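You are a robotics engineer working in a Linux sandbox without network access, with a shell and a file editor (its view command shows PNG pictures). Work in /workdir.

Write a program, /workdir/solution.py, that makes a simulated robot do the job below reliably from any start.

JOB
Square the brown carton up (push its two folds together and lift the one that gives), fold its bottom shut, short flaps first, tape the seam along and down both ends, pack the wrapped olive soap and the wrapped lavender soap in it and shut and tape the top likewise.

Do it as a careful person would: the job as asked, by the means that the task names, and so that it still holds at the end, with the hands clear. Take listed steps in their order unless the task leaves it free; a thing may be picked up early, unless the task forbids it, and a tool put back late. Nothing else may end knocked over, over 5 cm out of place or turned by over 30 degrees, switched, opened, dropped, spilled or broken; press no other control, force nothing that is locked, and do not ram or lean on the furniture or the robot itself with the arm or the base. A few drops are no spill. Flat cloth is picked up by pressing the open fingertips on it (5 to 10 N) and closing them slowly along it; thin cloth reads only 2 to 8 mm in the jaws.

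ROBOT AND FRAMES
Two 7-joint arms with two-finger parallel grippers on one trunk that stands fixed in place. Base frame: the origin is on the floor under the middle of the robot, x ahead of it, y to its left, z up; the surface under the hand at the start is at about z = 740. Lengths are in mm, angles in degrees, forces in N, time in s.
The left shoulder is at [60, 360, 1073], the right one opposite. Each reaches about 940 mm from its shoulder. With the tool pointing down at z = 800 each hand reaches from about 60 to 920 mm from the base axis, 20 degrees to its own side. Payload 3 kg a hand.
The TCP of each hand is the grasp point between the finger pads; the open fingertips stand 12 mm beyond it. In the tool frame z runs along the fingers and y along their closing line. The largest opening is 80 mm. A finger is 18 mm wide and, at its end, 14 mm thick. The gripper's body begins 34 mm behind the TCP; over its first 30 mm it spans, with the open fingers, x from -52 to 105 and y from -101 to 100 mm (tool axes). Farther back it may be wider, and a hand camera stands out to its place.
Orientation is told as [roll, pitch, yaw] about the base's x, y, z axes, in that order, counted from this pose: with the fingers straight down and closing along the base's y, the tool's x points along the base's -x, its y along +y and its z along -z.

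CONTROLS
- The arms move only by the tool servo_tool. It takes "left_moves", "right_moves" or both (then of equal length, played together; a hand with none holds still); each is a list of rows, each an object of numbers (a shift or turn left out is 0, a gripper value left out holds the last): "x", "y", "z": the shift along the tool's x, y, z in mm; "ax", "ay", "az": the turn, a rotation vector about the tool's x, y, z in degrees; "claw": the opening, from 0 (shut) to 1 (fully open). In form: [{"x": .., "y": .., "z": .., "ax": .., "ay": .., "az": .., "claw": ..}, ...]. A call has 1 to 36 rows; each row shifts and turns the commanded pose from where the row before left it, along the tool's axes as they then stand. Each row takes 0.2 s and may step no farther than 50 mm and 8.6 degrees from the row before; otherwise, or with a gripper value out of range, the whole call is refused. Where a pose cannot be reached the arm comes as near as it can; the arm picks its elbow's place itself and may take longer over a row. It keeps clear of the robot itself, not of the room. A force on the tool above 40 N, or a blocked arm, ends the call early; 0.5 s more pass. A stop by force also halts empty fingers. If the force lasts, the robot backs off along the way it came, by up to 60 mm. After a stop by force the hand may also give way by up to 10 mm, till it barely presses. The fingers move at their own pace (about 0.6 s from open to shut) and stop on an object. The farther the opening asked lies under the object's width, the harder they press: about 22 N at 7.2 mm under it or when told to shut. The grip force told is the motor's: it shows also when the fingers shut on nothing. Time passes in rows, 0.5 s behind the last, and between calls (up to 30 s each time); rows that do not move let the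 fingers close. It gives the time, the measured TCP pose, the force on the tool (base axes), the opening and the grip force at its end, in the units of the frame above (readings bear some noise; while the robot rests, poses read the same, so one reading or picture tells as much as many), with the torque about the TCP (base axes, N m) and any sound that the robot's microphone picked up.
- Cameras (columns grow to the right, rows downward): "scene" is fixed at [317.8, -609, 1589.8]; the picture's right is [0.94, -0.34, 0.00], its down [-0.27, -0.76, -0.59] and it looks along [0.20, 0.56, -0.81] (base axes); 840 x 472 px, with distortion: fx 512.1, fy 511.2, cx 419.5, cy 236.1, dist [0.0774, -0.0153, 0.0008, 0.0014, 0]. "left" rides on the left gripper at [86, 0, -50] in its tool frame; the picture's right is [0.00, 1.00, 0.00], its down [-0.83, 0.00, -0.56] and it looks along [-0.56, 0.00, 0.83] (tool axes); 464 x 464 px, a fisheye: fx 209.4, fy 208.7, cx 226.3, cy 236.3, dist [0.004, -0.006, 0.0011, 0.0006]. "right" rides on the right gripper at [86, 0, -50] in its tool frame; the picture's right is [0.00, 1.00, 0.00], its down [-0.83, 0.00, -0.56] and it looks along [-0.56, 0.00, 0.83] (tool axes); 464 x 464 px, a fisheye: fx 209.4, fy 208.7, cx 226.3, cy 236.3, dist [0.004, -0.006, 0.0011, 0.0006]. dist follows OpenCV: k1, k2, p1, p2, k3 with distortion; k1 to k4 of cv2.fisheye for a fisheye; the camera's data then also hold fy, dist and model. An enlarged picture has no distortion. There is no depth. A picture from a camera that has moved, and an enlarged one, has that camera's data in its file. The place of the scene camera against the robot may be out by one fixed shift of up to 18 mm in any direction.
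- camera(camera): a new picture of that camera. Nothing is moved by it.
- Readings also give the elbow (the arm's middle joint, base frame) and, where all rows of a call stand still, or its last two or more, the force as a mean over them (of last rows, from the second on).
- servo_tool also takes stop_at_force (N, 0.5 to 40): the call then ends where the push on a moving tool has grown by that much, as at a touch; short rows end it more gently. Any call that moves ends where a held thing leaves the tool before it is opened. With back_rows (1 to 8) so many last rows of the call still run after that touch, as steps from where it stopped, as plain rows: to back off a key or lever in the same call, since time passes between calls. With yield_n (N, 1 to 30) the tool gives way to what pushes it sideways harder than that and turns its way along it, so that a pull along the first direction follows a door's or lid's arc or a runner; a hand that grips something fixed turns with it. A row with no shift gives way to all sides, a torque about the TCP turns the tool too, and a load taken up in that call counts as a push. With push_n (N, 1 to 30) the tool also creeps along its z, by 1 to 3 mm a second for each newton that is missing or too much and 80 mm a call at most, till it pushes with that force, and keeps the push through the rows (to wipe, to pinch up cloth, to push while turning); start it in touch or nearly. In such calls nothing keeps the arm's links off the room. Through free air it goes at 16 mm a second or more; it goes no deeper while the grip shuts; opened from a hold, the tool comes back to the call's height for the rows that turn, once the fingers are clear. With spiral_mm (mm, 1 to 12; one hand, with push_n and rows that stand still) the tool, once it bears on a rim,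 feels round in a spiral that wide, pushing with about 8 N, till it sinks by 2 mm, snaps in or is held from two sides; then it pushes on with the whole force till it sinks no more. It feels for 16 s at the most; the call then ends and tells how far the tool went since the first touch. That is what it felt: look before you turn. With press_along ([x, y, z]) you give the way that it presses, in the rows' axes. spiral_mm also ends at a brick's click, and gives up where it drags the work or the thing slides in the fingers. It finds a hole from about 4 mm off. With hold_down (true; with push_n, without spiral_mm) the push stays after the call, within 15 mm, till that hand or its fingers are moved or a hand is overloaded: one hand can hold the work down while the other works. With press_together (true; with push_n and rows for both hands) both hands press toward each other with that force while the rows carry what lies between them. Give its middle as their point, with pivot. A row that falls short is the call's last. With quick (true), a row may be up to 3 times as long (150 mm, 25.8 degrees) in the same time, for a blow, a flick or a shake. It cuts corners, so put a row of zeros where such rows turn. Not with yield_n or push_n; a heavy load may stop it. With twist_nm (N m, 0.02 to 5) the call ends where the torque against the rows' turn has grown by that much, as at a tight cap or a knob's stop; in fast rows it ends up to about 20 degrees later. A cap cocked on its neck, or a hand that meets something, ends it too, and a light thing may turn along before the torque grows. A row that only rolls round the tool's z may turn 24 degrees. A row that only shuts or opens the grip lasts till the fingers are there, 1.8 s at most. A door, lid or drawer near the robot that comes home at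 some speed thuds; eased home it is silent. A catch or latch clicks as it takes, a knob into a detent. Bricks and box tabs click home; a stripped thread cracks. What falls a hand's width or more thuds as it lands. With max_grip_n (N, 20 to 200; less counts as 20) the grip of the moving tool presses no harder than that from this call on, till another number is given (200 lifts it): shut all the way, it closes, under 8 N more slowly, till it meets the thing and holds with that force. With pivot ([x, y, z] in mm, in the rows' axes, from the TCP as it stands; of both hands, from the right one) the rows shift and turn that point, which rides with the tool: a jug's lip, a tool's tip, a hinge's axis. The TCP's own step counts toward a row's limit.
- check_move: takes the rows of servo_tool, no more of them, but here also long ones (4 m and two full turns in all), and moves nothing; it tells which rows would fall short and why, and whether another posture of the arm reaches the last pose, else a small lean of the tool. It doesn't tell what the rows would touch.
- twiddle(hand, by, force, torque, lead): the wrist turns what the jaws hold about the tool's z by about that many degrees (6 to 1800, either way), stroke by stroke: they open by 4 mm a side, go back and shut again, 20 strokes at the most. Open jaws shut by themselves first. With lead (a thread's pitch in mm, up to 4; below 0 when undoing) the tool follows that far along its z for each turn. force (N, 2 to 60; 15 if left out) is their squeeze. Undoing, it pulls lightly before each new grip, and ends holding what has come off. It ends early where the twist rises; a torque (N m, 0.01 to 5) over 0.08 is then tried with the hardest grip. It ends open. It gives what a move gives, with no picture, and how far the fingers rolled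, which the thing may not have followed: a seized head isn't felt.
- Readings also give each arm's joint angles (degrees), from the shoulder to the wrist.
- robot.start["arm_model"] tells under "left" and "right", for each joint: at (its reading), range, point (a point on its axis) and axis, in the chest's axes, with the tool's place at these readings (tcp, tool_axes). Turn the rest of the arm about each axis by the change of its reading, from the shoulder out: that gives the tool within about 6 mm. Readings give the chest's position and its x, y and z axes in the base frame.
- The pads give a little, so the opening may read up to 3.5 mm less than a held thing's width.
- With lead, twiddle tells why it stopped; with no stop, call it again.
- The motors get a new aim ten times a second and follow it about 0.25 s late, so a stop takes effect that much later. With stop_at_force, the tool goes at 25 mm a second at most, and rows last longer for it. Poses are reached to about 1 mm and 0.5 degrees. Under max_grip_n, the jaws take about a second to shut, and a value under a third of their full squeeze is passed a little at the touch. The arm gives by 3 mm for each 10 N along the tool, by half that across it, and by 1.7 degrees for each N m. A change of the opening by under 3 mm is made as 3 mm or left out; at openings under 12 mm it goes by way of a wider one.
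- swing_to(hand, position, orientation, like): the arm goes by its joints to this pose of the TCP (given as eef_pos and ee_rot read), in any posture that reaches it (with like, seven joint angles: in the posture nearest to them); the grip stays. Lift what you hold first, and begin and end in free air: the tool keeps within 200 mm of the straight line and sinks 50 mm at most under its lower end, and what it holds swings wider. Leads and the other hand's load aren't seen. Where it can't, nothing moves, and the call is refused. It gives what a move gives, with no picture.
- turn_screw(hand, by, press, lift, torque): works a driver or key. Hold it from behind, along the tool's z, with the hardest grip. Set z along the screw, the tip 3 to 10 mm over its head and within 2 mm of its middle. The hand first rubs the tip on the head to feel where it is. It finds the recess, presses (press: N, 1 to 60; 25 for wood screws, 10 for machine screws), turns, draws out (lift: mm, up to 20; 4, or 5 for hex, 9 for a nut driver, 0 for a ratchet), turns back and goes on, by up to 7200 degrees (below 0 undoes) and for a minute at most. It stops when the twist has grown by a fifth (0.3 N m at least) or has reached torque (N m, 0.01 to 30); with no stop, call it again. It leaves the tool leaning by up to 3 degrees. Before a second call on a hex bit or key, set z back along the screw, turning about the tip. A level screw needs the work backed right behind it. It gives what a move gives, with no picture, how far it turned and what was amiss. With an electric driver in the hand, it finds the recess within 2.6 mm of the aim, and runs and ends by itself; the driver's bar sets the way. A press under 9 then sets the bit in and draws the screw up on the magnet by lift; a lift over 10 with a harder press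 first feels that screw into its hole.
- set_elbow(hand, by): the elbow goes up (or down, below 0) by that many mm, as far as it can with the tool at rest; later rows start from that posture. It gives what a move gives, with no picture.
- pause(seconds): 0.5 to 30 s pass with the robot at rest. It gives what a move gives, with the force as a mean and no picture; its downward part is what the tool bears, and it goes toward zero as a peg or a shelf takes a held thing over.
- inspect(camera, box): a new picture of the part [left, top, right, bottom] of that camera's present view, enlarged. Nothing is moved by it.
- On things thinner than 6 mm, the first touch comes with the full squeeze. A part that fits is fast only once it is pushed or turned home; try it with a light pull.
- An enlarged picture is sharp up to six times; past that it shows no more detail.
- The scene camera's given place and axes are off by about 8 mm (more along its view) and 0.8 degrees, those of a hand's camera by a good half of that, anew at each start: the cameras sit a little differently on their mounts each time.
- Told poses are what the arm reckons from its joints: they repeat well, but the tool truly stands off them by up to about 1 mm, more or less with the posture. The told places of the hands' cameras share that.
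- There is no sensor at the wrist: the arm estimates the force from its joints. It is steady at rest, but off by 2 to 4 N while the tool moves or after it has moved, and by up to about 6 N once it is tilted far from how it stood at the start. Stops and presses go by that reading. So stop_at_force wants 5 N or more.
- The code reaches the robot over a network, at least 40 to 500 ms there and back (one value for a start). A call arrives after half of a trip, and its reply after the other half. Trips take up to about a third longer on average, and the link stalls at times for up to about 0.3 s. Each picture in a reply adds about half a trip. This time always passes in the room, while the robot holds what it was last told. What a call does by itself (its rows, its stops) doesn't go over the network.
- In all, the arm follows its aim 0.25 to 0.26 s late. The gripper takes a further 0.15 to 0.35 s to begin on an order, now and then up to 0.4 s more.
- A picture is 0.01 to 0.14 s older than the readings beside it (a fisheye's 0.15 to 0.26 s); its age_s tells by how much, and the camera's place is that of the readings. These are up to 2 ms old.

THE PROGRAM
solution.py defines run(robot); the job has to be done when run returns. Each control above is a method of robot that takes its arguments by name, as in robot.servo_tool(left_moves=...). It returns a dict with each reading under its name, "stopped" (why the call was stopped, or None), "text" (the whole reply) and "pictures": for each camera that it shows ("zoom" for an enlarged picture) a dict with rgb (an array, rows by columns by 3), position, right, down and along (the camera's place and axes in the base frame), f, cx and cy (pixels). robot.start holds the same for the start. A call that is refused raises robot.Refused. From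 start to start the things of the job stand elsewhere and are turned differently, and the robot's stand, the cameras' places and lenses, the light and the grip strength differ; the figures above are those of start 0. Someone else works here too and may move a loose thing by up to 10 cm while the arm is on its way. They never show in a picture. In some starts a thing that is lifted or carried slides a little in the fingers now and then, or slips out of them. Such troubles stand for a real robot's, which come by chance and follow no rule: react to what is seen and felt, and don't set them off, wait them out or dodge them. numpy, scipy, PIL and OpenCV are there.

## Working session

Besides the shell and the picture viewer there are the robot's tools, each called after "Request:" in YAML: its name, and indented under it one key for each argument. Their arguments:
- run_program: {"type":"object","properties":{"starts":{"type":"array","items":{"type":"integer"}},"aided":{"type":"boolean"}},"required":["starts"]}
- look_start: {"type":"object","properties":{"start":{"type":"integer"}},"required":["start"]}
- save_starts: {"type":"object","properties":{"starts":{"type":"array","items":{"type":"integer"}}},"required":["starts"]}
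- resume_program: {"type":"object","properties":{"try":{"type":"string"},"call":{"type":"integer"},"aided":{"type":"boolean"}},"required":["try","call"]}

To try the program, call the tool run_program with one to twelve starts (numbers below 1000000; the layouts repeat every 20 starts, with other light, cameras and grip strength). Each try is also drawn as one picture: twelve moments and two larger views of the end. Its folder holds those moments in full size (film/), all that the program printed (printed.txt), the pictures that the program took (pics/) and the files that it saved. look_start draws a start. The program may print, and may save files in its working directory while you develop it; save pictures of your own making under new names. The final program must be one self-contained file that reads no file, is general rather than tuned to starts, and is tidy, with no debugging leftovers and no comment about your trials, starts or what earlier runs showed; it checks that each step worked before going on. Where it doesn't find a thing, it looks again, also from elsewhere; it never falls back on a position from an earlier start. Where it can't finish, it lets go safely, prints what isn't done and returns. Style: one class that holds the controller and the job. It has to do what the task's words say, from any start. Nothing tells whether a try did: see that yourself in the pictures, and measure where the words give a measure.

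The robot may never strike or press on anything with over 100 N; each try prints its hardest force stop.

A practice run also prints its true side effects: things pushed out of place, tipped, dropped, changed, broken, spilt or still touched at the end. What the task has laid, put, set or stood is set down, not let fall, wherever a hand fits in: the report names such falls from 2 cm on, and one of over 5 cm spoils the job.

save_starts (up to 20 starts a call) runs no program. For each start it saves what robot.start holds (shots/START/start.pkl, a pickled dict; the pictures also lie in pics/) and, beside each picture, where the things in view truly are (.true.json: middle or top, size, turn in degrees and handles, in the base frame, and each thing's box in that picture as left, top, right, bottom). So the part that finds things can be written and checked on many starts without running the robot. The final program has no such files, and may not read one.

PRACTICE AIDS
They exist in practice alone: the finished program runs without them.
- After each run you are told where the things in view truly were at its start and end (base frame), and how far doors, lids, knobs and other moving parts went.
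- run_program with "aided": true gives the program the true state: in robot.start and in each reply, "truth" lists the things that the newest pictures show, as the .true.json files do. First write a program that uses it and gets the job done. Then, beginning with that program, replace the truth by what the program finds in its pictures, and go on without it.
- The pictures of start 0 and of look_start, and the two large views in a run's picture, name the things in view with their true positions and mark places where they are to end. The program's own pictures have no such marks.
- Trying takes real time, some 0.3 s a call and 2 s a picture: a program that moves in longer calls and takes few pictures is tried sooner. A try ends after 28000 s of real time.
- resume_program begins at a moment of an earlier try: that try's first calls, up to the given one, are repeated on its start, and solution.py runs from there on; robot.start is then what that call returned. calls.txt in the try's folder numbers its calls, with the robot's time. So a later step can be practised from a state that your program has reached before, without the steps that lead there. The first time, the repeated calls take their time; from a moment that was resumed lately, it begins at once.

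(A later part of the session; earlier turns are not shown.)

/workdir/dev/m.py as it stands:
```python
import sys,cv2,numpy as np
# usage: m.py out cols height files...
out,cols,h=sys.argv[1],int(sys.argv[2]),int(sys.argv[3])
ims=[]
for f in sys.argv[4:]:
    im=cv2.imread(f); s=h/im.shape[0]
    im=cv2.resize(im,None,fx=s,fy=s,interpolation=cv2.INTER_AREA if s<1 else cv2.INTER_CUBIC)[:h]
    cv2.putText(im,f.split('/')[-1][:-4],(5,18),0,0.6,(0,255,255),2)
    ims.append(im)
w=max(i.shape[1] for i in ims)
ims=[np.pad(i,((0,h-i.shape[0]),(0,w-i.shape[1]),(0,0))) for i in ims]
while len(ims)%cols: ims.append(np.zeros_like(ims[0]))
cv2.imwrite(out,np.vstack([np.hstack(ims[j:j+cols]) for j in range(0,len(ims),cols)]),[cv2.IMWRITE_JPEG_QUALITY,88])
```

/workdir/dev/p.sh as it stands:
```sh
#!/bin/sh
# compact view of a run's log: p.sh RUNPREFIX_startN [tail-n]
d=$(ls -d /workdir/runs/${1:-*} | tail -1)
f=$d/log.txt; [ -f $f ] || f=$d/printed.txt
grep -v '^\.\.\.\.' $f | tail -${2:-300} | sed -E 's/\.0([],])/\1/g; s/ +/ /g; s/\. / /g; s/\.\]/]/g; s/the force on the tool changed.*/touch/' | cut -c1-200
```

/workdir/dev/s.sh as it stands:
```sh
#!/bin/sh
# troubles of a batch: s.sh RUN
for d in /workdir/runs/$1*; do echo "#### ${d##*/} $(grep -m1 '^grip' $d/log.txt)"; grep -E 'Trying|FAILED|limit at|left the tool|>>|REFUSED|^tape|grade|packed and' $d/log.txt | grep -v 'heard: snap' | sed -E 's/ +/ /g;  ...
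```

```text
truly, at the end (base frame, mm): brown carton middle [519.0, 70.0, 792.0], turned -165.0 degrees; brown carton right top flap middle [425.0, 126.0, 839.0], turned to 90.0 degrees (shut 90.0, open 0.0); brown carton left top flap middle [569.0, 161.0, 839.0], turned to 90.0 degrees (shut 90.0, open 0.0); brown carton front top flap middle [510.0, 107.0, 843.0], turned to 90.3 degrees (shut 90.0, open 0.0); brown carton right wall middle [389.0, 115.0, 792.0], turned to 87.7 degrees (shut 90.0, open 0.0); brown carton back top flap middle [484.0, 180.0, 843.0], turned to 90.3 degrees (shut 90.0, open 0.0); brown carton left wall middle [605.0, 172.0, 792.0], turned to 87.7 degrees (shut 90.0, open 0.0); brown carton back wall middle [475.0, 217.0, 792.0], turned to 92.3 degrees (shut 90.0, open 0.0)
truly, parts that move: brown carton back top flap turns from 90 (shut) to 0 (open) degrees: 0 at the start, -84.3 to 90.3 on the way, 90.3 at the end; brown carton front top flap turns from 90 (shut) to 0 (open) degrees: 0 at the start, -80.8 to 90.3 on the way, 90.3 at the end; brown carton back wall turns from 90 (shut) to 0 (open) degrees: 178 at the start, 45.1 to 178 on the way, 92.3 at the end; brown carton left top flap turns from 90 (shut) to 0 (open) degrees: 0 at the start, 0 to 167.1 on the way, 90 at the end; brown carton left wall turns from 90 (shut) to 0 (open) degrees: 2 at the start, 2 to 134.9 on the way, 87.7 at the end; brown carton back bottom flap turns from 90 (shut) to 0 (open) degrees: 0 at the start, -82.3 to 90.3 on the way, 90 at the end; brown carton front bottom flap turns from 90 (shut) to 0 (open) degrees: 0 at the start, -82.5 to 90.3 on the way, 90 at the end; brown carton left bottom flap turns from 90 (shut) to 0 (open) degrees: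 0 at the start, 0 to 167 on the way, 89.7 at the end

start 56: the program ran to its end; ended at 789 s after 342 calls; force stops 0; side effects: none; picture: runs/066_start56/film.png
truly, at the start (base frame, mm): brown carton middle [588.0, -148.0, 742.0], turned -34.0 degrees; wrapped olive soap middle [490.0, 58.0, 760.0], turned 132.0 degrees; brown carton inside top [563.0, -185.0, 818.0], turned -34.0 degrees; wrapped lavender soap middle [744.0, 211.0, 760.0], turned 32.0 degrees; brown carton left bottom flap middle [511.0, -199.0, 748.0], turned to 0.0 degrees (shut 90.0, open 0.0); brown carton front bottom flap middle [538.0, -222.0, 742.0], turned to 0.0 degrees (shut 90.0, open 0.0); brown carton left wall middle [559.0, -129.0, 748.0], turned to 2.0 degrees (shut 90.0, open 0.0); brown carton back bottom flap middle [662.0, -306.0, 751.0], turned to 0.0 degrees (shut 90.0, open 0.0); brown carton left top flap middle [606.0, -58.0, 748.0], turned to 0.0 degrees (shut 90.0, open 0.0); brown carton right bottom flap middle [693.0, -323.0, 744.0], turned to -0.0 degrees (shut 90.0, open 0.0); brown carton back wall middle [712.0, -233.0, 751.0], turned to 178.0 degrees (shut 90.0, open 0.0); brown carton front top flap middle [638.0, -75.0, 742.0], turned to 0.0 degrees (shut 90.0, open 0.0); brown carton back top flap middle [762.0, -159.0, 751.0], turned to 0.0 degrees (shut 90.0, open 0.0); red tape gun middle [639.0, -536.0, 769.0], turned 10.0 degrees
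truly, at the end (base frame, mm): brown carton middle [562.0, 35.0, 792.0], turned -171.0 degrees; brown carton left top flap middle [620.0, 121.0, 839.0], turned to 90.0 degrees (shut 90.0, open 0.0); brown carton right top flap middle [474.0, 100.0, 839.0], turned to 90.0 degrees (shut 90.0, open 0.0); brown carton back top flap middle [538.0, 148.0, 843.0], turned to 90.3 degrees (shut 90.0, open 0.0); brown carton front top flap middle [556.0, 73.0, 843.0], turned to 90.3 degrees (shut 90.0, open 0.0); brown carton left wall middle [658.0, 129.0, 792.0], turned to 87.7 degrees (shut 90.0, open 0.0); brown carton right wall middle [437.0, 93.0, 792.0], turned to 87.7 degrees (shut 90.0, open 0.0); brown carton back wall middle [532.0, 186.0, 792.0], turned to 92.3 degrees (shut 90.0, open 0.0); brown carton front bottom flap middle [556.0, 73.0, 742.0], turned to 90.0 degrees (shut 90.0, open 0.0)
truly, parts that move: brown carton left bottom flap turns from 90 (shut) to 0 (open) degrees: 0 at the start, 0 to 163.2 on the way, 89.7 at the end; brown carton front bottom flap turns from 90 (shut) to 0 (open) degrees: 0 at the start, -82 to 90.3 on the way, 90 at the end; brown carton left wall turns from 90 (shut) to 0 (open) degrees: 2 at the start, 2 to 134.7 on the way, 87.7 at the end; brown carton back bottom flap turns from 90 (shut) to 0 (open) degrees: 0 at the start, -81.7 to 90.3 on the way, 90 at the end; brown carton left top flap turns from 90 (shut) to 0 (open) degrees: 0 at the start, 0 to 165 on the way, 90 at the end; brown carton right bottom flap turns from 90 (shut) to 0 (open) degrees: -0 at the start, -0 to 169.5 on the way, 89.7 at the end; brown carton back wall turns from 90 (shut) to 0 (open) degrees: 178 at the start, 45.3 to 178 on the way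, 92.3 at the end; brown carton front top flap turns from 90 (shut) to 0 (open) degrees: 0 at the start, -79.5 to 90.3 on the way, 90.3 at the end

start 57: the program ran to its end; ended at 755 s after 327 calls; force stops 0; side effects: none; picture: runs/066_start57/film.png
truly, at the start (base frame, mm): brown carton middle [496.0, -128.0, 742.0], turned -87.0 degrees; wrapped olive soap middle [491.0, 109.0, 760.0], turned 112.0 degrees; brown carton inside top [452.0, -131.0, 818.0], turned -87.0 degrees; wrapped lavender soap middle [618.0, 106.0, 760.0], turned -31.0 degrees; brown carton back top flap middle [593.0, -273.0, 751.0], turned to 0.0 degrees (shut 90.0, open 0.0); brown carton back wall middle [505.0, -278.0, 751.0], turned to 178.0 degrees (shut 90.0, open 0.0); brown carton front top flap middle [585.0, -124.0, 742.0], turned to 0.0 degrees (shut 90.0, open 0.0); brown carton back bottom flap middle [416.0, -283.0, 751.0], turned to 0.0 degrees (shut 90.0, open 0.0); brown carton left top flap middle [579.0, -89.0, 748.0], turned to 0.0 degrees (shut 90.0, open 0.0); red tape gun middle [589.0, -536.0, 769.0], turned 10.0 degrees; brown carton left wall middle [495.0, -93.0, 748.0], turned to 2.0 degrees (shut 90.0, open 0.0); leaflet middle [872.0, -126.0, 873.0], turned -109.0 degrees; brown carton front bottom flap middle [408.0, -133.0, 742.0], turned to 0.0 degrees (shut 90.0, open 0.0); brown carton left bottom flap middle [410.0, -98.0, 748.0], turned to 0.0 degrees (shut 90.0, open 0.0)
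truly, at the end (base frame, mm): brown carton middle [573.0, 38.0, 792.0], turned -169.0 degrees; brown carton right top flap middle [483.0, 100.0, 839.0], turned to 90.0 degrees (shut 90.0, open 0.0); brown carton left top flap middle [628.0, 125.0, 839.0], turned to 90.0 degrees (shut 90.0, open 0.0); brown carton front top flap middle [566.0, 75.0, 843.0], turned to 90.3 degrees (shut 90.0, open 0.0); brown carton right wall middle [446.0, 91.0, 792.0], turned to 87.5 degrees (shut 90.0, open 0.0); brown carton back top flap middle [545.0, 150.0, 843.0], turned to 90.3 degrees (shut 90.0, open 0.0); brown carton left wall middle [665.0, 134.0, 792.0], turned to 87.5 degrees (shut 90.0, open 0.0); brown carton back wall middle [537.0, 187.0, 792.0], turned to 92.5 degrees (shut 90.0, open 0.0); brown carton back bottom flap middle [545.0, 150.0, 742.0], turned to 90.0 degrees (shut 90.0, open 0.0)
truly, parts that move: brown carton back top flap turns from 90 (shut) to 0 (open) degrees: 0 at the start, -82.7 to 90.3 on the way, 90.3 at the end; brown carton back wall turns from 90 (shut) to 0 (open) degrees: 178 at the start, 45 to 178 on the way, 92.5 at the end; brown carton front top flap turns from 90 (shut) to 0 (open) degrees: 0 at the start, -82.2 to 90.3 on the way, 90.3 at the end; brown carton back bottom flap turns from 90 (shut) to 0 (open) degrees: 0 at the start, -81.6 to 90.3 on the way, 90 at the end; brown carton left top flap turns from 90 (shut) to 0 (open) degrees: 0 at the start, 0 to 168.3 on the way, 90 at the end; brown carton left wall turns from 90 (shut) to 0 (open) degrees: 2 at the start, 2 to 135 on the way, 87.5 at the end; brown carton front bottom flap turns from 90 (shut) to 0 (open) degrees: 0 at the start, -81.7 to 90.3 on the way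, 90 at the end; brown carton left bottom flap turns from 90 (shut) to 0 (open) degrees: 0 at the start, 0 to 163.9 on the way, 89.7 at the end

start 58: the program ran to its end; ended at 699 s after 345 calls; force stops 0; side effects: none; picture: runs/066_start58/film.png
truly, at the start (base frame, mm): brown carton middle [592.0, -258.0, 742.0], turned -82.0 degrees; wrapped olive soap middle [493.0, 34.0, 760.0], turned -84.0 degrees; brown carton inside top [548.0, -264.0, 818.0], turned -82.0 degrees; wrapped lavender soap middle [698.0, 42.0, 760.0], turned 47.0 degrees; brown carton back bottom flap middle [524.0, -419.0, 751.0], turned to 0.0 degrees (shut 90.0, open 0.0); brown carton back wall middle [612.0, -407.0, 751.0], turned to 178.0 degrees (shut 90.0, open 0.0); brown carton front bottom flap middle [504.0, -270.0, 742.0], turned to 0.0 degrees (shut 90.0, open 0.0); brown carton left bottom flap middle [503.0, -235.0, 748.0], turned to 0.0 degrees (shut 90.0, open 0.0); brown carton left wall middle [588.0, -224.0, 748.0], turned to 2.0 degrees (shut 90.0, open 0.0); brown carton back top flap middle [700.0, -395.0, 751.0], turned to 0.0 degrees (shut 90.0, open 0.0); brown carton left top flap middle [672.0, -212.0, 748.0], turned to 0.0 degrees (shut 90.0, open 0.0); red tape gun middle [639.0, -636.0, 769.0], turned 10.0 degrees; brown carton front top flap middle [680.0, -247.0, 742.0], turned to 0.0 degrees (shut 90.0, open 0.0)
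truly, at the end (base frame, mm): brown carton middle [562.0, 35.0, 792.0], turned -170.0 degrees; brown carton left top flap middle [619.0, 122.0, 839.0], turned to 90.0 degrees (shut 90.0, open 0.0); brown carton right top flap middle [473.0, 98.0, 839.0], turned to 90.0 degrees (shut 90.0, open 0.0); brown carton back top flap middle [537.0, 147.0, 843.0], turned to 90.3 degrees (shut 90.0, open 0.0); brown carton front top flap middle [556.0, 72.0, 843.0], turned to 90.3 degrees (shut 90.0, open 0.0); brown carton left wall middle [656.0, 130.0, 792.0], turned to 87.9 degrees (shut 90.0, open 0.0); brown carton right wall middle [436.0, 91.0, 792.0], turned to 87.9 degrees (shut 90.0, open 0.0); brown carton back wall middle [530.0, 185.0, 792.0], turned to 92.1 degrees (shut 90.0, open 0.0)
truly, parts that move: brown carton back bottom flap turns from 90 (shut) to 0 (open) degrees: 0 at the start, -82.4 to 90.3 on the way, 90 at the end; brown carton back wall turns from 90 (shut) to 0 (open) degrees: 178 at the start, 45 to 178 on the way, 92.1 at the end; brown carton front bottom flap turns from 90 (shut) to 0 (open) degrees: 0 at the start, -81.9 to 90.3 on the way, 90 at the end; brown carton left bottom flap turns from 90 (shut) to 0 (open) degrees: 0 at the start, 0 to 169.3 on the way, 89.7 at the end; brown carton left wall turns from 90 (shut) to 0 (open) degrees: 2 at the start, 2 to 135 on the way, 87.9 at the end; brown carton back top flap turns from 90 (shut) to 0 (open) degrees: 0 at the start, -82.2 to 90.3 on the way, 90.3 at the end; brown carton left top flap turns from 90 (shut) to 0 (open) degrees: 0 at the start, 0 to 165.6 on the way, 90 at the end; brown carton front top flap turns from 90 (shut) to 0 (open) degrees: 0 at the start, -81.1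 to 90.3 on the way, 90.3 at the end

start 59: the program ran to its end; ended at 372 s after 204 calls; force stops 3, the hardest at 52 N; side effects: none; picture: runs/066_start59/film.png
truly, at the start (base frame, mm): brown carton middle [343.0, -5.0, 742.0], turned -92.0 degrees; wrapped olive soap middle [578.0, 201.0, 760.0], turned 100.0 degrees; brown carton inside top [298.0, -4.0, 818.0], turned -92.0 degrees; wrapped lavender soap middle [444.0, 174.0, 760.0], turned -167.0 degrees; brown carton front top flap middle [432.0, -9.0, 742.0], turned to 0.0 degrees (shut 90.0, open 0.0); brown carton left top flap middle [429.0, 26.0, 748.0], turned to 0.0 degrees (shut 90.0, open 0.0); brown carton back top flap middle [426.0, -159.0, 751.0], turned to 0.0 degrees (shut 90.0, open 0.0); brown carton left wall middle [344.0, 30.0, 748.0], turned to 2.0 degrees (shut 90.0, open 0.0); brown carton back wall middle [337.0, -155.0, 751.0], turned to 178.0 degrees (shut 90.0, open 0.0); brown carton right top flap middle [420.0, -194.0, 744.0], turned to -0.0 degrees (shut 90.0, open 0.0); brown carton right wall middle [335.0, -190.0, 744.0], turned to 2.0 degrees (shut 90.0, open 0.0); brown carton left bottom flap middle [260.0, 33.0, 748.0], turned to 0.0 degrees (shut 90.0, open 0.0); brown carton front bottom flap middle [254.0, -2.0, 742.0], turned to 0.0 degrees (shut 90.0, open 0.0); brown carton back bottom flap middle [248.0, -151.0, 751.0], turned to 0.0 degrees (shut 90.0, open 0.0); brown carton right bottom flap middle [250.0, -187.0, 744.0], turned to -0.0 degrees (shut 90.0, open 0.0)
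truly, at the end (base frame, mm): brown carton middle [483.0, 101.0, 866.0], turned 11.0 degrees; wrapped olive soap middle [381.0, 510.0, 760.0], turned 180.0 degrees; brown carton inside top [468.0, 176.0, 911.0], turned 11.0 degrees; wrapped lavender soap middle [561.0, 441.0, 760.0], turned 180.0 degrees; brown carton back bottom flap middle [458.0, 262.0, 954.0], turned to -13.5 degrees (shut 90.0, open 0.0); brown carton front bottom flap middle [479.0, 122.0, 949.0], turned to 33.4 degrees (shut 90.0, open 0.0); brown carton left bottom flap middle [399.0, 161.0, 913.0], turned to 89.8 degrees (shut 90.0, open 0.0); brown carton back wall middle [459.0, 253.0, 866.0], turned to 92.6 degrees (shut 90.0, open 0.0); brown carton right bottom flap middle [543.0, 193.0, 911.0], turned to 92.8 degrees (shut 90.0, open 0.0); brown carton left wall middle [362.0, 155.0, 866.0], turned to 87.4 degrees (shut 90.0, open 0.0); brown carton front top flap middle [483.0, 102.0, 778.0], turned to 1.2 degrees (shut 90.0, open 0.0); brown carton back top flap middle [459.0, 253.0, 778.0], turned to 0.2 degrees (shut 90.0, open 0.0); brown carton right top flap middle [581.0, 199.0, 782.0], turned to 0.0 degrees (shut 90.0, open 0.0); brown carton left top flap middle [362.0, 155.0, 782.0], turned to 0.0 degrees (shut 90.0, open 0.0); leaflet middle [829.0, -21.0, 873.0], turned -75.0 degrees
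truly, parts that move: brown carton front top flap turns from 90 (shut) to 0 (open) degrees: 0 at the start, 0 to 7.2 on the way, 1.2 at the end; brown carton left top flap turns from 90 (shut) to 0 (open) degrees: 0 at the start, 0 to 0 on the way, 0 at the end; brown carton back top flap turns from 90 (shut) to 0 (open) degrees: 0 at the start, -10.5 to 0.6 on the way, 0.2 at the end; brown carton left wall turns from 90 (shut) to 0 (open) degrees: 2 at the start, 2 to 135 on the way, 87.4 at the end; brown carton back wall turns from 90 (shut) to 0 (open) degrees: 178 at the start, 45 to 178 on the way, 92.6 at the end; brown carton right top flap turns from 90 (shut) to 0 (open) degrees: -0 at the start, -0 to -0 on the way, 0 at the end; brown carton right wall turns from 90 (shut) to 0 (open) degrees: 2 at the start, 2 to 135 on the way, 87.4 at the end; brown carton left bottom flap turns from 90 (shut) to 0 (open) degrees: 0 at the start, 0 to 168.2 on the way, 89.8 at the end
FAILED the hands do not get through

start 66: the program ran to its end; ended at 960 s after 465 calls; force stops 0; side effects: none; picture: runs/066_start66/film.png
truly, at the start (base frame, mm): brown carton middle [649.0, -23.0, 742.0], turned -90.0 degrees; wrapped olive soap middle [513.0, 224.0, 760.0], turned -121.0 degrees; brown carton inside top [604.0, -23.0, 818.0], turned -90.0 degrees; wrapped lavender soap middle [751.0, 187.0, 760.0], turned 110.0 degrees; brown carton back wall middle [649.0, -173.0, 751.0], turned to 178.0 degrees (shut 90.0, open 0.0); brown carton back bottom flap middle [560.0, -173.0, 751.0], turned to 0.0 degrees (shut 90.0, open 0.0); brown carton right wall middle [649.0, -208.0, 744.0], turned to 2.0 degrees (shut 90.0, open 0.0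); brown carton back top flap middle [738.0, -173.0, 751.0], turned to 0.0 degrees (shut 90.0, open 0.0); brown carton right bottom flap middle [564.0, -208.0, 744.0], turned to -0.0 degrees (shut 90.0, open 0.0); brown carton right top flap middle [734.0, -208.0, 744.0], turned to -0.0 degrees (shut 90.0, open 0.0); brown carton left wall middle [649.0, 12.0, 748.0], turned to 2.0 degrees (shut 90.0, open 0.0); brown carton front bottom flap middle [560.0, -23.0, 742.0], turned to 0.0 degrees (shut 90.0, open 0.0); brown carton front top flap middle [738.0, -23.0, 742.0], turned to 0.0 degrees (shut 90.0, open 0.0); brown carton left bottom flap middle [564.0, 12.0, 748.0], turned to 0.0 degrees (shut 90.0, open 0.0); brown carton left top flap middle [734.0, 12.0, 748.0], turned to 0.0 degrees (shut 90.0, open 0.0)
truly, at the end (base frame, mm): brown carton middle [586.0, 34.0, 792.0], turned -174.0 degrees; brown carton right top flap middle [501.0, 103.0, 839.0], turned to 90.0 degrees (shut 90.0, open 0.0); brown carton left top flap middle [648.0, 117.0, 839.0], turned to 90.0 degrees (shut 90.0, open 0.0); brown carton front top flap middle [582.0, 72.0, 843.0], turned to 90.3 degrees (shut 90.0, open 0.0); brown carton back top flap middle [568.0, 148.0, 843.0], turned to 90.3 degrees (shut 90.0, open 0.0); brown carton right wall middle [464.0, 98.0, 792.0], turned to 88.0 degrees (shut 90.0, open 0.0); brown carton left wall middle [686.0, 123.0, 792.0], turned to 88.0 degrees (shut 90.0, open 0.0); brown carton back wall middle [564.0, 186.0, 792.0], turned to 92.0 degrees (shut 90.0, open 0.0); brown carton front bottom flap middle [582.0, 72.0, 742.0], turned to 90.0 degrees (shut 90.0, open 0.0)
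truly, parts that move: brown carton back wall turns from 90 (shut) to 0 (open) degrees: 178 at the start, 45.1 to 178 on the way, 92 at the end; brown carton back bottom flap turns from 90 (shut) to 0 (open) degrees: 0 at the start, -81.7 to 90.3 on the way, 90 at the end; brown carton right wall turns from 90 (shut) to 0 (open) degrees: 2 at the start, 2 to 134.9 on the way, 88 at the end; brown carton back top flap turns from 90 (shut) to 0 (open) degrees: 0 at the start, -83.4 to 90.3 on the way, 90.3 at the end; brown carton right bottom flap turns from 90 (shut) to 0 (open) degrees: -0 at the start, -0 to 168.7 on the way, 89.7 at the end; brown carton right top flap turns from 90 (shut) to 0 (open) degrees: -0 at the start, -0 to 167.5 on the way, 90 at the end; brown carton left wall turns from 90 (shut) to 0 (open) degrees: 2 at the start, 2 to 134.9 on the way, 88 at the end; brown carton front bottom flap turns from 90 (shut) to 0 (open) degrees: 0 at the start, -81.1 to 90.3 on the way, 90 at the end

start 71: the program ran to its end; ended at 965 s after 432 calls; force stops 0; side effects: none; picture: runs/066_start71/film.png
truly, at the start (base frame, mm): brown carton middle [703.0, -47.0, 742.0], turned -85.0 degrees; wrapped olive soap middle [524.0, 220.0, 760.0], turned 8.0 degrees; brown carton inside top [659.0, -51.0, 818.0], turned -85.0 degrees; wrapped lavender soap middle [729.0, 239.0, 760.0], turned 95.0 degrees; brown carton back bottom flap middle [627.0, -204.0, 751.0], turned to 0.0 degrees (shut 90.0, open 0.0); brown carton right bottom flap middle [633.0, -238.0, 744.0], turned to -0.0 degrees (shut 90.0, open 0.0); brown carton back wall middle [715.0, -196.0, 751.0], turned to 178.0 degrees (shut 90.0, open 0.0); brown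 carton right wall middle [718.0, -232.0, 744.0], turned to 2.0 degrees (shut 90.0, open 0.0); brown carton front bottom flap middle [615.0, -54.0, 742.0], turned to 0.0 degrees (shut 90.0, open 0.0); brown carton left bottom flap middle [616.0, -19.0, 748.0], turned to 0.0 degrees (shut 90.0, open 0.0); brown carton back top flap middle [804.0, -189.0, 751.0], turned to 0.0 degrees (shut 90.0, open 0.0); brown carton right top flap middle [803.0, -225.0, 744.0], turned to -0.0 degrees (shut 90.0, open 0.0); brown carton left wall middle [700.0, -12.0, 748.0], turned to 2.0 degrees (shut 90.0, open 0.0); red tape gun middle [689.0, -486.0, 769.0], turned 10.0 degrees; brown carton front top flap middle [792.0, -40.0, 742.0], turned to 0.0 degrees (shut 90.0, open 0.0); brown carton left top flap middle [785.0, -5.0, 748.0], turned to 0.0 degrees (shut 90.0, open 0.0)
truly, at the end (base frame, mm): brown carton middle [565.0, 31.0, 792.0], turned -175.0 degrees; brown carton left top flap middle [629.0, 111.0, 839.0], turned to 90.0 degrees (shut 90.0, open 0.0); brown carton right top flap middle [482.0, 102.0, 839.0], turned to 90.0 degrees (shut 90.0, open 0.0); brown carton left wall middle [667.0, 116.0, 792.0], turned to 87.6 degrees (shut 90.0, open 0.0); brown carton back top flap middle [549.0, 145.0, 843.0], turned to 90.3 degrees (shut 90.0, open 0.0); brown carton right wall middle [444.0, 98.0, 792.0], turned to 87.6 degrees (shut 90.0, open 0.0); brown carton front top flap middle [562.0, 69.0, 843.0], turned to 90.3 degrees (shut 90.0, open 0.0); brown carton back wall middle [546.0, 183.0, 792.0], turned to 92.4 degrees (shut 90.0, open 0.0); leaflet middle [960.0, -31.0, 873.0], turned -80.0 degrees
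truly, parts that move: brown carton back bottom flap turns from 90 (shut) to 0 (open) degrees: 0 at the start, -82.4 to 90.3 on the way, 90 at the end; brown carton right bottom flap turns from 90 (shut) to 0 (open) degrees: -0 at the start, -0 to 169.7 on the way, 89.7 at the end; brown carton back wall turns from 90 (shut) to 0 (open) degrees: 178 at the start, 45.1 to 178 on the way, 92.4 at the end; brown carton right wall turns from 90 (shut) to 0 (open) degrees: 2 at the start, 2 to 134.9 on the way, 87.6 at the end; brown carton front bottom flap turns from 90 (shut) to 0 (open) degrees: 0 at the start, -82 to 90.3 on the way, 90 at the end; brown carton left bottom flap turns from 90 (shut) to 0 (open) degrees: 0 at the start, 0 to 167.4 on the way, 89.7 at the end; brown carton back top flap turns from 90 (shut) to 0 (open) degrees: 0 at the start, -82.3 to 90.3 on the way, 90.3 at the end; brown carton right top flap turns from 90 (shut) to 0 (open) degrees: -0 at the start, -0 to 166.7 on the way, 90 at the end

start 80: the program ran to its end; ended at 812 s after 364 calls; force stops 0; side effects: none; picture: runs/066_start80/film.png
truly, at the start (base frame, mm): brown carton middle [425.0, -111.0, 742.0], turned -85.0 degrees; wrapped olive soap middle [424.0, 80.0, 760.0], turned 91.0 degrees; brown carton inside top [381.0, -115.0, 818.0], turned -85.0 degrees; wrapped lavender soap middle [569.0, 51.0, 760.0], turned -17.0 degrees; brown carton back top flap middle [528.0, -252.0, 751.0], turned to 0.0 degrees (shut 90.0, open 0.0); brown carton right top flap middle [527.0, -287.0, 744.0], turned to -0.0 degrees (shut 90.0, open 0.0); brown carton back wall middle [439.0, -260.0, 751.0], turned to 178.0 degrees (shut 90.0, open 0.0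); brown carton right wall middle [442.0, -295.0, 744.0], turned to 2.0 degrees (shut 90.0, open 0.0); brown carton front top flap middle [514.0, -102.0, 742.0], turned to 0.0 degrees (shut 90.0, open 0.0); brown carton left top flap middle [507.0, -68.0, 748.0], turned to 0.0 degrees (shut 90.0, open 0.0); brown carton back bottom flap middle [351.0, -268.0, 751.0], turned to 0.0 degrees (shut 90.0, open 0.0); brown carton right bottom flap middle [358.0, -303.0, 744.0], turned to -0.0 degrees (shut 90.0, open 0.0); brown carton left wall middle [422.0, -76.0, 748.0], turned to 2.0 degrees (shut 90.0, open 0.0); brown carton front bottom flap middle [337.0, -119.0, 742.0], turned to 0.0 degrees (shut 90.0, open 0.0); brown carton left bottom flap middle [338.0, -83.0, 748.0], turned to 0.0 degrees (shut 90.0, open 0.0); leaflet middle [916.0, -199.0, 873.0], turned -92.0 degrees
truly, at the end (base frame, mm): brown carton middle [563.0, 47.0, 792.0], turned -169.0 degrees; brown carton right top flap middle [472.0, 109.0, 839.0], turned to 90.0 degrees (shut 90.0, open 0.0); brown carton left top flap middle [617.0, 135.0, 839.0], turned to 90.0 degrees (shut 90.0, open 0.0); brown carton front top flap middle [555.0, 84.0, 843.0], turned to 90.3 degrees (shut 90.0, open 0.0); brown carton back top flap middle [534.0, 159.0, 843.0], turned to 90.3 degrees (shut 90.0, open 0.0); brown carton left wall middle [654.0, 144.0, 792.0], turned to 87.4 degrees (shut 90.0, open 0.0); brown carton right wall middle [435.0, 100.0, 792.0], turned to 87.4 degrees (shut 90.0, open 0.0); brown carton back wall middle [526.0, 196.0, 792.0], turned to 92.6 degrees (shut 90.0, open 0.0)
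truly, parts that move: brown carton back top flap turns from 90 (shut) to 0 (open) degrees: 0 at the start, -83.6 to 90.3 on the way, 90.3 at the end; brown carton right top flap turns from 90 (shut) to 0 (open) degrees: -0 at the start, -0 to 166.2 on the way, 90 at the end; brown carton back wall turns from 90 (shut) to 0 (open) degrees: 178 at the start, 45.1 to 178 on the way, 92.6 at the end; brown carton right wall turns from 90 (shut) to 0 (open) degrees: 2 at the start, 2 to 134.9 on the way, 87.4 at the end; brown carton front top flap turns from 90 (shut) to 0 (open) degrees: 0 at the start, -81.3 to 90.3 on the way, 90.3 at the end; brown carton left top flap turns from 90 (shut) to 0 (open) degrees: 0 at the start, 0 to 166.8 on the way, 90 at the end; brown carton back bottom flap turns from 90 (shut) to 0 (open) degrees: 0 at the start, -82.5 to 90.3 on the way, 90 at the end; brown carton right bottom flap turns from 90 (shut) to 0 (open) degrees: -0 at the start, -0 to 169.2 on the way, 89.7 at the end

start 83: the program ran to its end; ended at 767 s after 326 calls; force stops 0; side effects: none; picture: runs/066_start83/film.png
truly, at the start (base frame, mm): brown carton middle [635.0, -75.0, 742.0], turned -90.0 degrees; wrapped olive soap middle [596.0, 251.0, 760.0], turned 125.0 degrees; brown carton inside top [590.0, -75.0, 818.0], turned -90.0 degrees; wrapped lavender soap middle [749.0, 149.0, 760.0], turned -112.0 degrees; brown carton back wall middle [635.0, -225.0, 751.0], turned to 178.0 degrees (shut 90.0, open 0.0); brown carton back bottom flap middle [546.0, -225.0, 751.0], turned to 0.0 degrees (shut 90.0, open 0.0); brown carton right wall middle [635.0, -260.0, 744.0], turned to 2.0 degrees (shut 90.0, open 0.0);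 brown carton back top flap middle [724.0, -225.0, 751.0], turned to 0.0 degrees (shut 90.0, open 0.0); brown carton right bottom flap middle [550.0, -260.0, 744.0], turned to -0.0 degrees (shut 90.0, open 0.0); brown carton right top flap middle [720.0, -260.0, 744.0], turned to -0.0 degrees (shut 90.0, open 0.0); brown carton left wall middle [635.0, -40.0, 748.0], turned to 2.0 degrees (shut 90.0, open 0.0); brown carton front bottom flap middle [546.0, -75.0, 742.0], turned to 0.0 degrees (shut 90.0, open 0.0); brown carton front top flap middle [724.0, -75.0, 742.0], turned to 0.0 degrees (shut 90.0, open 0.0); brown carton left bottom flap middle [550.0, -40.0, 748.0], turned to 0.0 degrees (shut 90.0, open 0.0); brown carton left top flap middle [720.0, -40.0, 748.0], turned to 0.0 degrees (shut 90.0, open 0.0); red tape gun middle [689.0, -486.0, 769.0], turned 10.0 degrees
truly, at the end (base frame, mm): brown carton middle [574.0, 34.0, 792.0], turned -174.0 degrees; brown carton right top flap middle [490.0, 103.0, 839.0], turned to 90.1 degrees (shut 90.0, open 0.0); brown carton left top flap middle [636.0, 117.0, 839.0], turned to 90.5 degrees (shut 90.0, open 0.0); brown carton front top flap middle [570.0, 72.0, 843.0], turned to 90.3 degrees (shut 90.0, open 0.0); brown carton right wall middle [452.0, 98.0, 792.0], turned to 87.6 degrees (shut 90.0, open 0.0); brown carton back top flap middle [556.0, 148.0, 843.0], turned to 90.3 degrees (shut 90.0, open 0.0); brown carton left wall middle [674.0, 123.0, 792.0], turned to 87.6 degrees (shut 90.0, open 0.0); brown carton back wall middle [551.0, 186.0, 792.0], turned to 92.4 degrees (shut 90.0, open 0.0)
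truly, parts that move: brown carton back wall turns from 90 (shut) to 0 (open) degrees: 178 at the start, 45.2 to 178 on the way, 92.4 at the end; brown carton back bottom flap turns from 90 (shut) to 0 (open) degrees: 0 at the start, -82.2 to 90.3 on the way, 90 at the end; brown carton right wall turns from 90 (shut) to 0 (open) degrees: 2 at the start, 2 to 134.8 on the way, 87.6 at the end; brown carton back top flap turns from 90 (shut) to 0 (open) degrees: 0 at the start, -82.6 to 90.3 on the way, 90.3 at the end; brown carton right bottom flap turns from 90 (shut) to 0 (open) degrees: -0 at the start, -0 to 166.2 on the way, 89.7 at the end; brown carton right top flap turns from 90 (shut) to 0 (open) degrees: -0 at the start, -0 to 164 on the way, 90.1 at the end; brown carton left wall turns from 90 (shut) to 0 (open) degrees: 2 at the start, 2 to 134.8 on the way, 87.6 at the end; brown carton front bottom flap turns from 90 (shut) to 0 (open) degrees: 0 at the start, -82.8 to 90.3 on the way, 90 at the end
```

```bash
cd /workdir; cp -r src tmp/src_066; sh dev/s.sh 066 | grep -v '^tape' | tr '\n' '|' | sed 's/####/\n/g'; echo; sh dev/p.sh 066_start59 50 | cut -c1-170
```

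```text
 066_start52 grip 31.8| STOP 303 row 5 (right hand): the held thing left the tool|Trying again, as the right hand does not get through.| gun grade 0.79|The carton is packed and taped shut.|
 066_start53 grip 22.0|Trying again, as the gun has slid in the fingers.| STOP 367 row 27 (right hand): the held thing left the tool|The carton is packed and taped shut.|
 066_start54 grip 28.1|The carton is packed and taped shut.|
 066_start55 grip 27.4| STOP 280 row 27 (left hand): the force on the tool passed its limit at 40 N |The carton is packed and taped shut.|
 066_start56 grip 35.1| STOP 38 row 16 (left hand): the held thing left the tool|The carton is packed and taped shut.|
 066_start57 grip 23.5|The carton is packed and taped shut.|
 066_start58 grip 35.2|The carton is packed and taped shut.|
 066_start59 | STOP 54 row 3 (right hand): the force on the tool passed its limit at 40 N |Trying again, as the long flaps do not fold in.|Trying again, as the long flaps do not fold in.| STOP 202 row 16 (left hand): the force on the tool passed its limit at 48 N | STOP 203 row 4 (left hand): the force on the tool passed its limit at 52 N |FAILED the hands do not get through ['shut_bottom', 'fold_flaps', 'persist', 'open_again', 'spread_long_flaps', 'both', 'need']|
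 066_start66 grip 33.0| STOP 37 row 4 (left hand): the held thing left the tool|Trying again, as the gun has slid in the fingers.|Trying again, as the fingers lose the soap.|Trying again, as the gun has slid in the fingers.|The carton is packed and taped shut.|
 066_start71 grip 32.4| STOP 149 row 6 (right hand): the held thing left the tool|Trying again, as the right hand does not get through.| >> 412 the left forearm leant on something, up to 5 N|The carton is packed and taped shut.|
 066_start80 grip 45.3|Trying again, as the fingers lose the soap.|The carton is packed and taped shut.|
 066_start83 grip 32.9|The carton is packed and taped shut.|
flat [337.5 -80.9 267.9]
route [337.5 -80.9 267.9] [470 105 270]
[53|82s] pressed FL [-1 4 10] FR [-2 -4 10]
q l [341 80 760] q[ 37 20 4 153 -14 6 -36] r [ 336 -131 765] q[ 36 17 2 160 -9 3 -43]
 STOP 54 stopped in row 3 (right hand): the force on the tool passed its limit at 40 N (the readings are from after the stop); the commanded pose is now the measured one 
[56|93s] slid FL [ 3 -1 10] FR [-2 -5 9]
q l [470 265 760] q[ 3 22 6 149 -17 8 -63] r [472 56 764] q[ 39 36 6 118 -8 26 -40]
flat [474.3 106.9 268.9]
[65|107s] squeezed 9.0 FL [-1 21 2] FR [ -2 -19 1]
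[66|108s] squeezed 13.2 FL [-1 29 3] FR [ -2 -29 4]
 STOP 77 stopped in row 12 (right hand): touch
[77|131s] limit FL [-1 0 -1] FR [2 2 1]
tube [477.8 167.1 268.9 82.5] 0.96 None None
== 3 squaring the carton up call 84
[88|155s] pinched 1.0 15.9 FL [-2 17 -0] FR [ 1 -15 4]
[90|162s] down FL [-0 11 6] FR [ 1 -14 6]
[97] standing [465.2 157.5 -91.2 -0.5 0.5] 0.95 
[101|183s] flap held 3.2 FL [-1 1 -0] FR [ 2 -1 -4]
[109] standing [448.4 176 11.5 2.1 15.3] 0.97 
[112|204s] spread FL [-0 1 7] FR [-5 0 5]
[118] standing [449.8 176.2 14.5 -41 1.7] 0.92 
q l [629 222 979] q[ 4 17 9 108 2 64 -64] r [271 130 980] q[ 44 2 24 132 -14 40 -26]
[120|220s] stroked FL [-3 -0 5] FR [2 1 3]
[121|222s] creased FL [-7 -1 -0] FR [ 5 2 -3]
[127] standing [447.8 175.8 16 -40.9 2.4] 0.94 
[129|239s] long FL [-4 7 8] FR [ 1 -4 4]
[135] standing [475.3 93.9 16.8 -21.3 2.9] 0.86 
Trying again, as the long flaps do not fold in.
[141] standing [475 94.9 16.9 -9.3 3.1] 0.83 
[145|263s] pinched 2.1 13.0 FL [-4 13 0] FR [ 3 -13 -0]
[147|270s] down FL [-3 10 4] FR [ 0 -10 2]
[154] standing [469.7 180.7 11.9 30.7 2.8] 0.84 
[157|288s] spread FL [-1 1 2] FR [-1 0 -0]
[163] standing [466.3 188.7 10.4 -41.2 2.5] 0.79 
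q l [648 222 979] q[ 4 20 9 104 1 66 -68] r [285 157 979] q[ 48 8 21 126 -16 43 -20]
[165|304s] stroked FL [-2 0 4] FR [ 1 -0 2]
[166|306s] creased FL [-6 -2 -2] FR [ 6 1 -2]
[172] standing [465.5 188 11.5 -41.2 1.6] 0.84 
[174|323s] long FL [-5 3 15] FR [ 0 1 -1]
[180] standing [479 124.7 11.7 -16.3 2.2] 0.86 
Trying again, as the long flaps do not fold in.
[186] standing [478.8 126.1 11.7 -10.8 2.6] 0.84 
[190|346s] pinched 1.6 10.6 FL [-4 11 -0] FR [ 2 -10 0]
[192|351s] down FL [-3 10 1] FR [ 1 -11 2]
[199] standing [469.7 182.9 11.4 -1.9 2 ] 0.84 
 STOP 202 stopped in row 16 (left hand): the force on the tool passed its limit at 48 N (the readings are from after the stop); the commanded pose is now the measured one
 STOP 203 stopped in row 4 (left hand): the force on the tool passed its limit at 52 N (the readings are from after the stop); the commanded pose is now the measured one 
FAILED the hands do not get through ['shut_bottom', 'fold_flaps', 'persist', 'open_again', 'spread_long_flaps', 'both', 'need']
q l [447 298 956] q[ 3 -18 2 158 33 39 -100] r [495 70 941] q[ 37 17 5 120 27 36 -80]
Stopping, as the hands do not get through Not done: folding the bottom shut, taping the bottom, turning the carton over, packing the soaps, folding the top shut, taping t
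```

View /workdir/runs/066_start59/film.png

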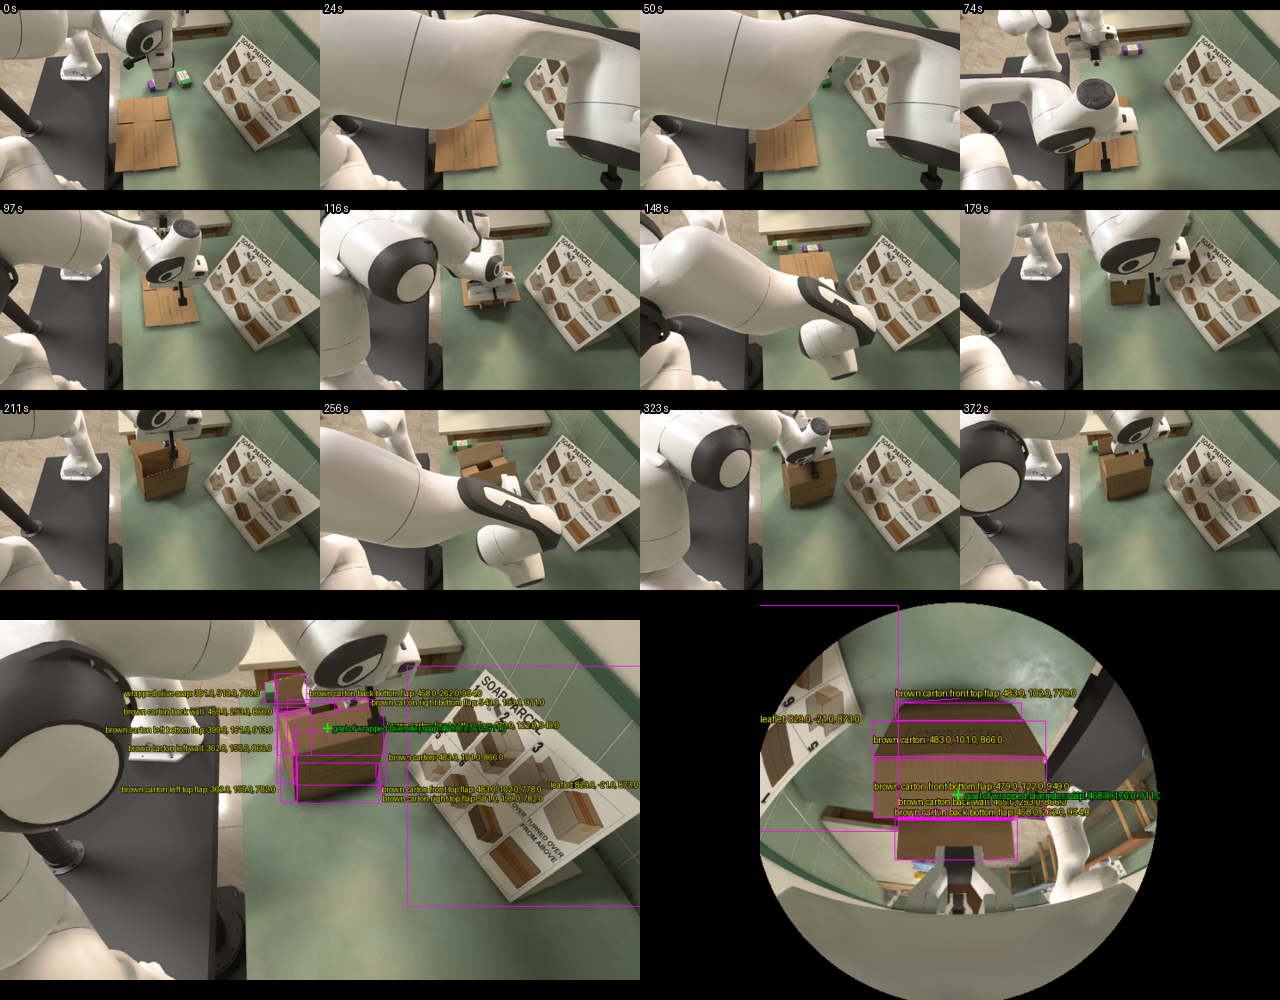

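```bash
cd /workdir; p=runs/066_start59/pics; ls $p | grep png | tail -26 | tr '\n' ' '; grep -E 'long FL' runs/066*/log.txt | sed -E 's/runs.066_start//; s/.log.txt:\[[0-9|s]*\] long//; s/ +/ /g; s/\.//g' | tr '\n' ';'; grep -E '^spot' runs/06[56]*/log.txt | sed -E 's/runs.06._start//; s/.log.txt:spot//; s/leaflet.*//; s/ +/ /g; s/\.//g' | tr '\n' ';'; sh dev/p.sh 066_start71 400 | grep -B4 -A4 leant
```

```text
102_left.png 103_right.png 118_left.png 119_right.png 132_left.png 133_right.png 143_left.png 144_right.png 153_left.png 154_right.png 162_left.png 163_right.png 168_left.png 169_right.png 183_left.png 184_right.png 193_left.png 194_right.png 203_left.png 204_right.png 212_left.png 213_right.png 218_left.png 219_right.png 232_left.png 233_right.png 52 FL [ 1 -2 13] FR [ 0 -2 9];52 FL [ 2 -2 11] FR [ 1 -3 8];53 FL [-3 3 10] FR [-0 -3 8];53 FL [-3 4 14] FR [-2 -4 9];54 FL [-5 3 16] FR [ 2 -3 8];54 FL [-3 3 18] FR [ 2 -5 7];55 FL [-12 5 21] FR [ 1 -6 9];55 FL [-4 -4 21] FR [-0 -4 13];56 FL [-3 5 13] FR [ 1 -5 9];56 FL [-5 4 12] FR [ 0 -5 7];57 FL [-2 9 13] FR [-1 -6 11];57 FL [-3 8 14] FR [-4 -7 11];58 FL [-2 5 14] FR [ 2 -3 10];58 FL [-2 3 16] FR [ 0 -1 10];59 FL [-4 7 8] FR [ 1 -4 4];59 FL [-5 3 15] FR [ 0 1 -1];66 FL [-0 4 12] FR [ 1 -4 10];66 FL [-0 2 10] FR [-0 -5 11];71 FL [-1 7 12] FR [-1 -8 10];71 FL [-1 5 12] FR [-3 -5 8];80 FL [-3 2 12] FR [-0 -3 12];80 FL [-3 3 14] FR [ 0 -4 11];83 FL [-3 4 11] FR [-1 -5 12];83 FL [-1 2 11] FR [-2 -6 13];40 [560 110 7] ;40 gun 5800 -1900 24954712;40 gun 5600 -3340 25616136;41 [570 110 7] ;42 [560 110 7] ;43 [570 110 7] ;44 [560 110 7] ;45 [560 110 7] ;46 [600 110 7] ;47 [560 110 7] ;48 [560 110 7] ;49 [560 110 7] ;50 [570 110 7] ;52 [560 110 7] ;53 [560 110 7] ;53 gun 5840 -2020 2859746;53 gun 5600 -3500 27218065;54 [450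 200 12] ;55 [520 130 95] ;56 [560 110 7] ;57 [560 110 7] ;58 [560 110 7] ;59 [470 180 12] ;66 [570 110 7] ;71 [570 110 7] ;71 gun 5760 -2300 26500418;71 gun 5480 -3780 29055736;80 [560 110 7] ;83 [570 110 7] ;[407] rolled to (-116, -37) FR [-9 -2 -6] FL [ 2 1 17] w 22.1 rr
[409] blade 52 FR [-6 -0 -7] FL [ 2 1 17] w 23.1 
 >> 410 heard: snap
[410] blade 48 FR [-5 -0 -7] FL [ 2 1 17] w 23.1 s
 >> 412 the left forearm leant on something, up to 5 N
gun [ 697.6 -487.2 8.3] None
[427] standing [554.4 106 3.9 68.7 -4.9] 0.84 
tape [43 46] [[53, 52, 51, 50, 49], [34, 34, 33, 30, 33]]
== 9 taping the top call 431
```

```bash
cd /workdir; p=runs/066_start59/pics; python3 dev/m.py tmp/a.jpg 4 360 $p/143_left.png $p/153_left.png $p/162_left.png $p/203_left.png $p/144_right.png $p/154_right.png $p/163_right.png $p/204_right.png; cat runs/066_start59/q.txt | sed -n '/^\[\?12[789]/p' | cut -c1-200 | head; sed -n 125,131p runs/066_start59/calls.txt
```

```text
128 servo 232.5 l [402, 334, 976] [0, -30, -4, 166, 33, 44, -102] 0 r [494, 17, 976] [38, 9, -1, 125, 36, 43, -95] 0
129 servo 239.3 l [438, 214, 930] [54, -16, -36, 161, 34, 21, -88] 0 r [459, 139, 929] [44, 21, 5, 116, 34, 34, -84] 0
125 230.4 s pause
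126 230.5 s camera
127 230.6 s camera
128 232.5 s servo_tool
129 239.3 s servo_tool
130 242.9 s servo_tool
131 244.5 s swing_to
```

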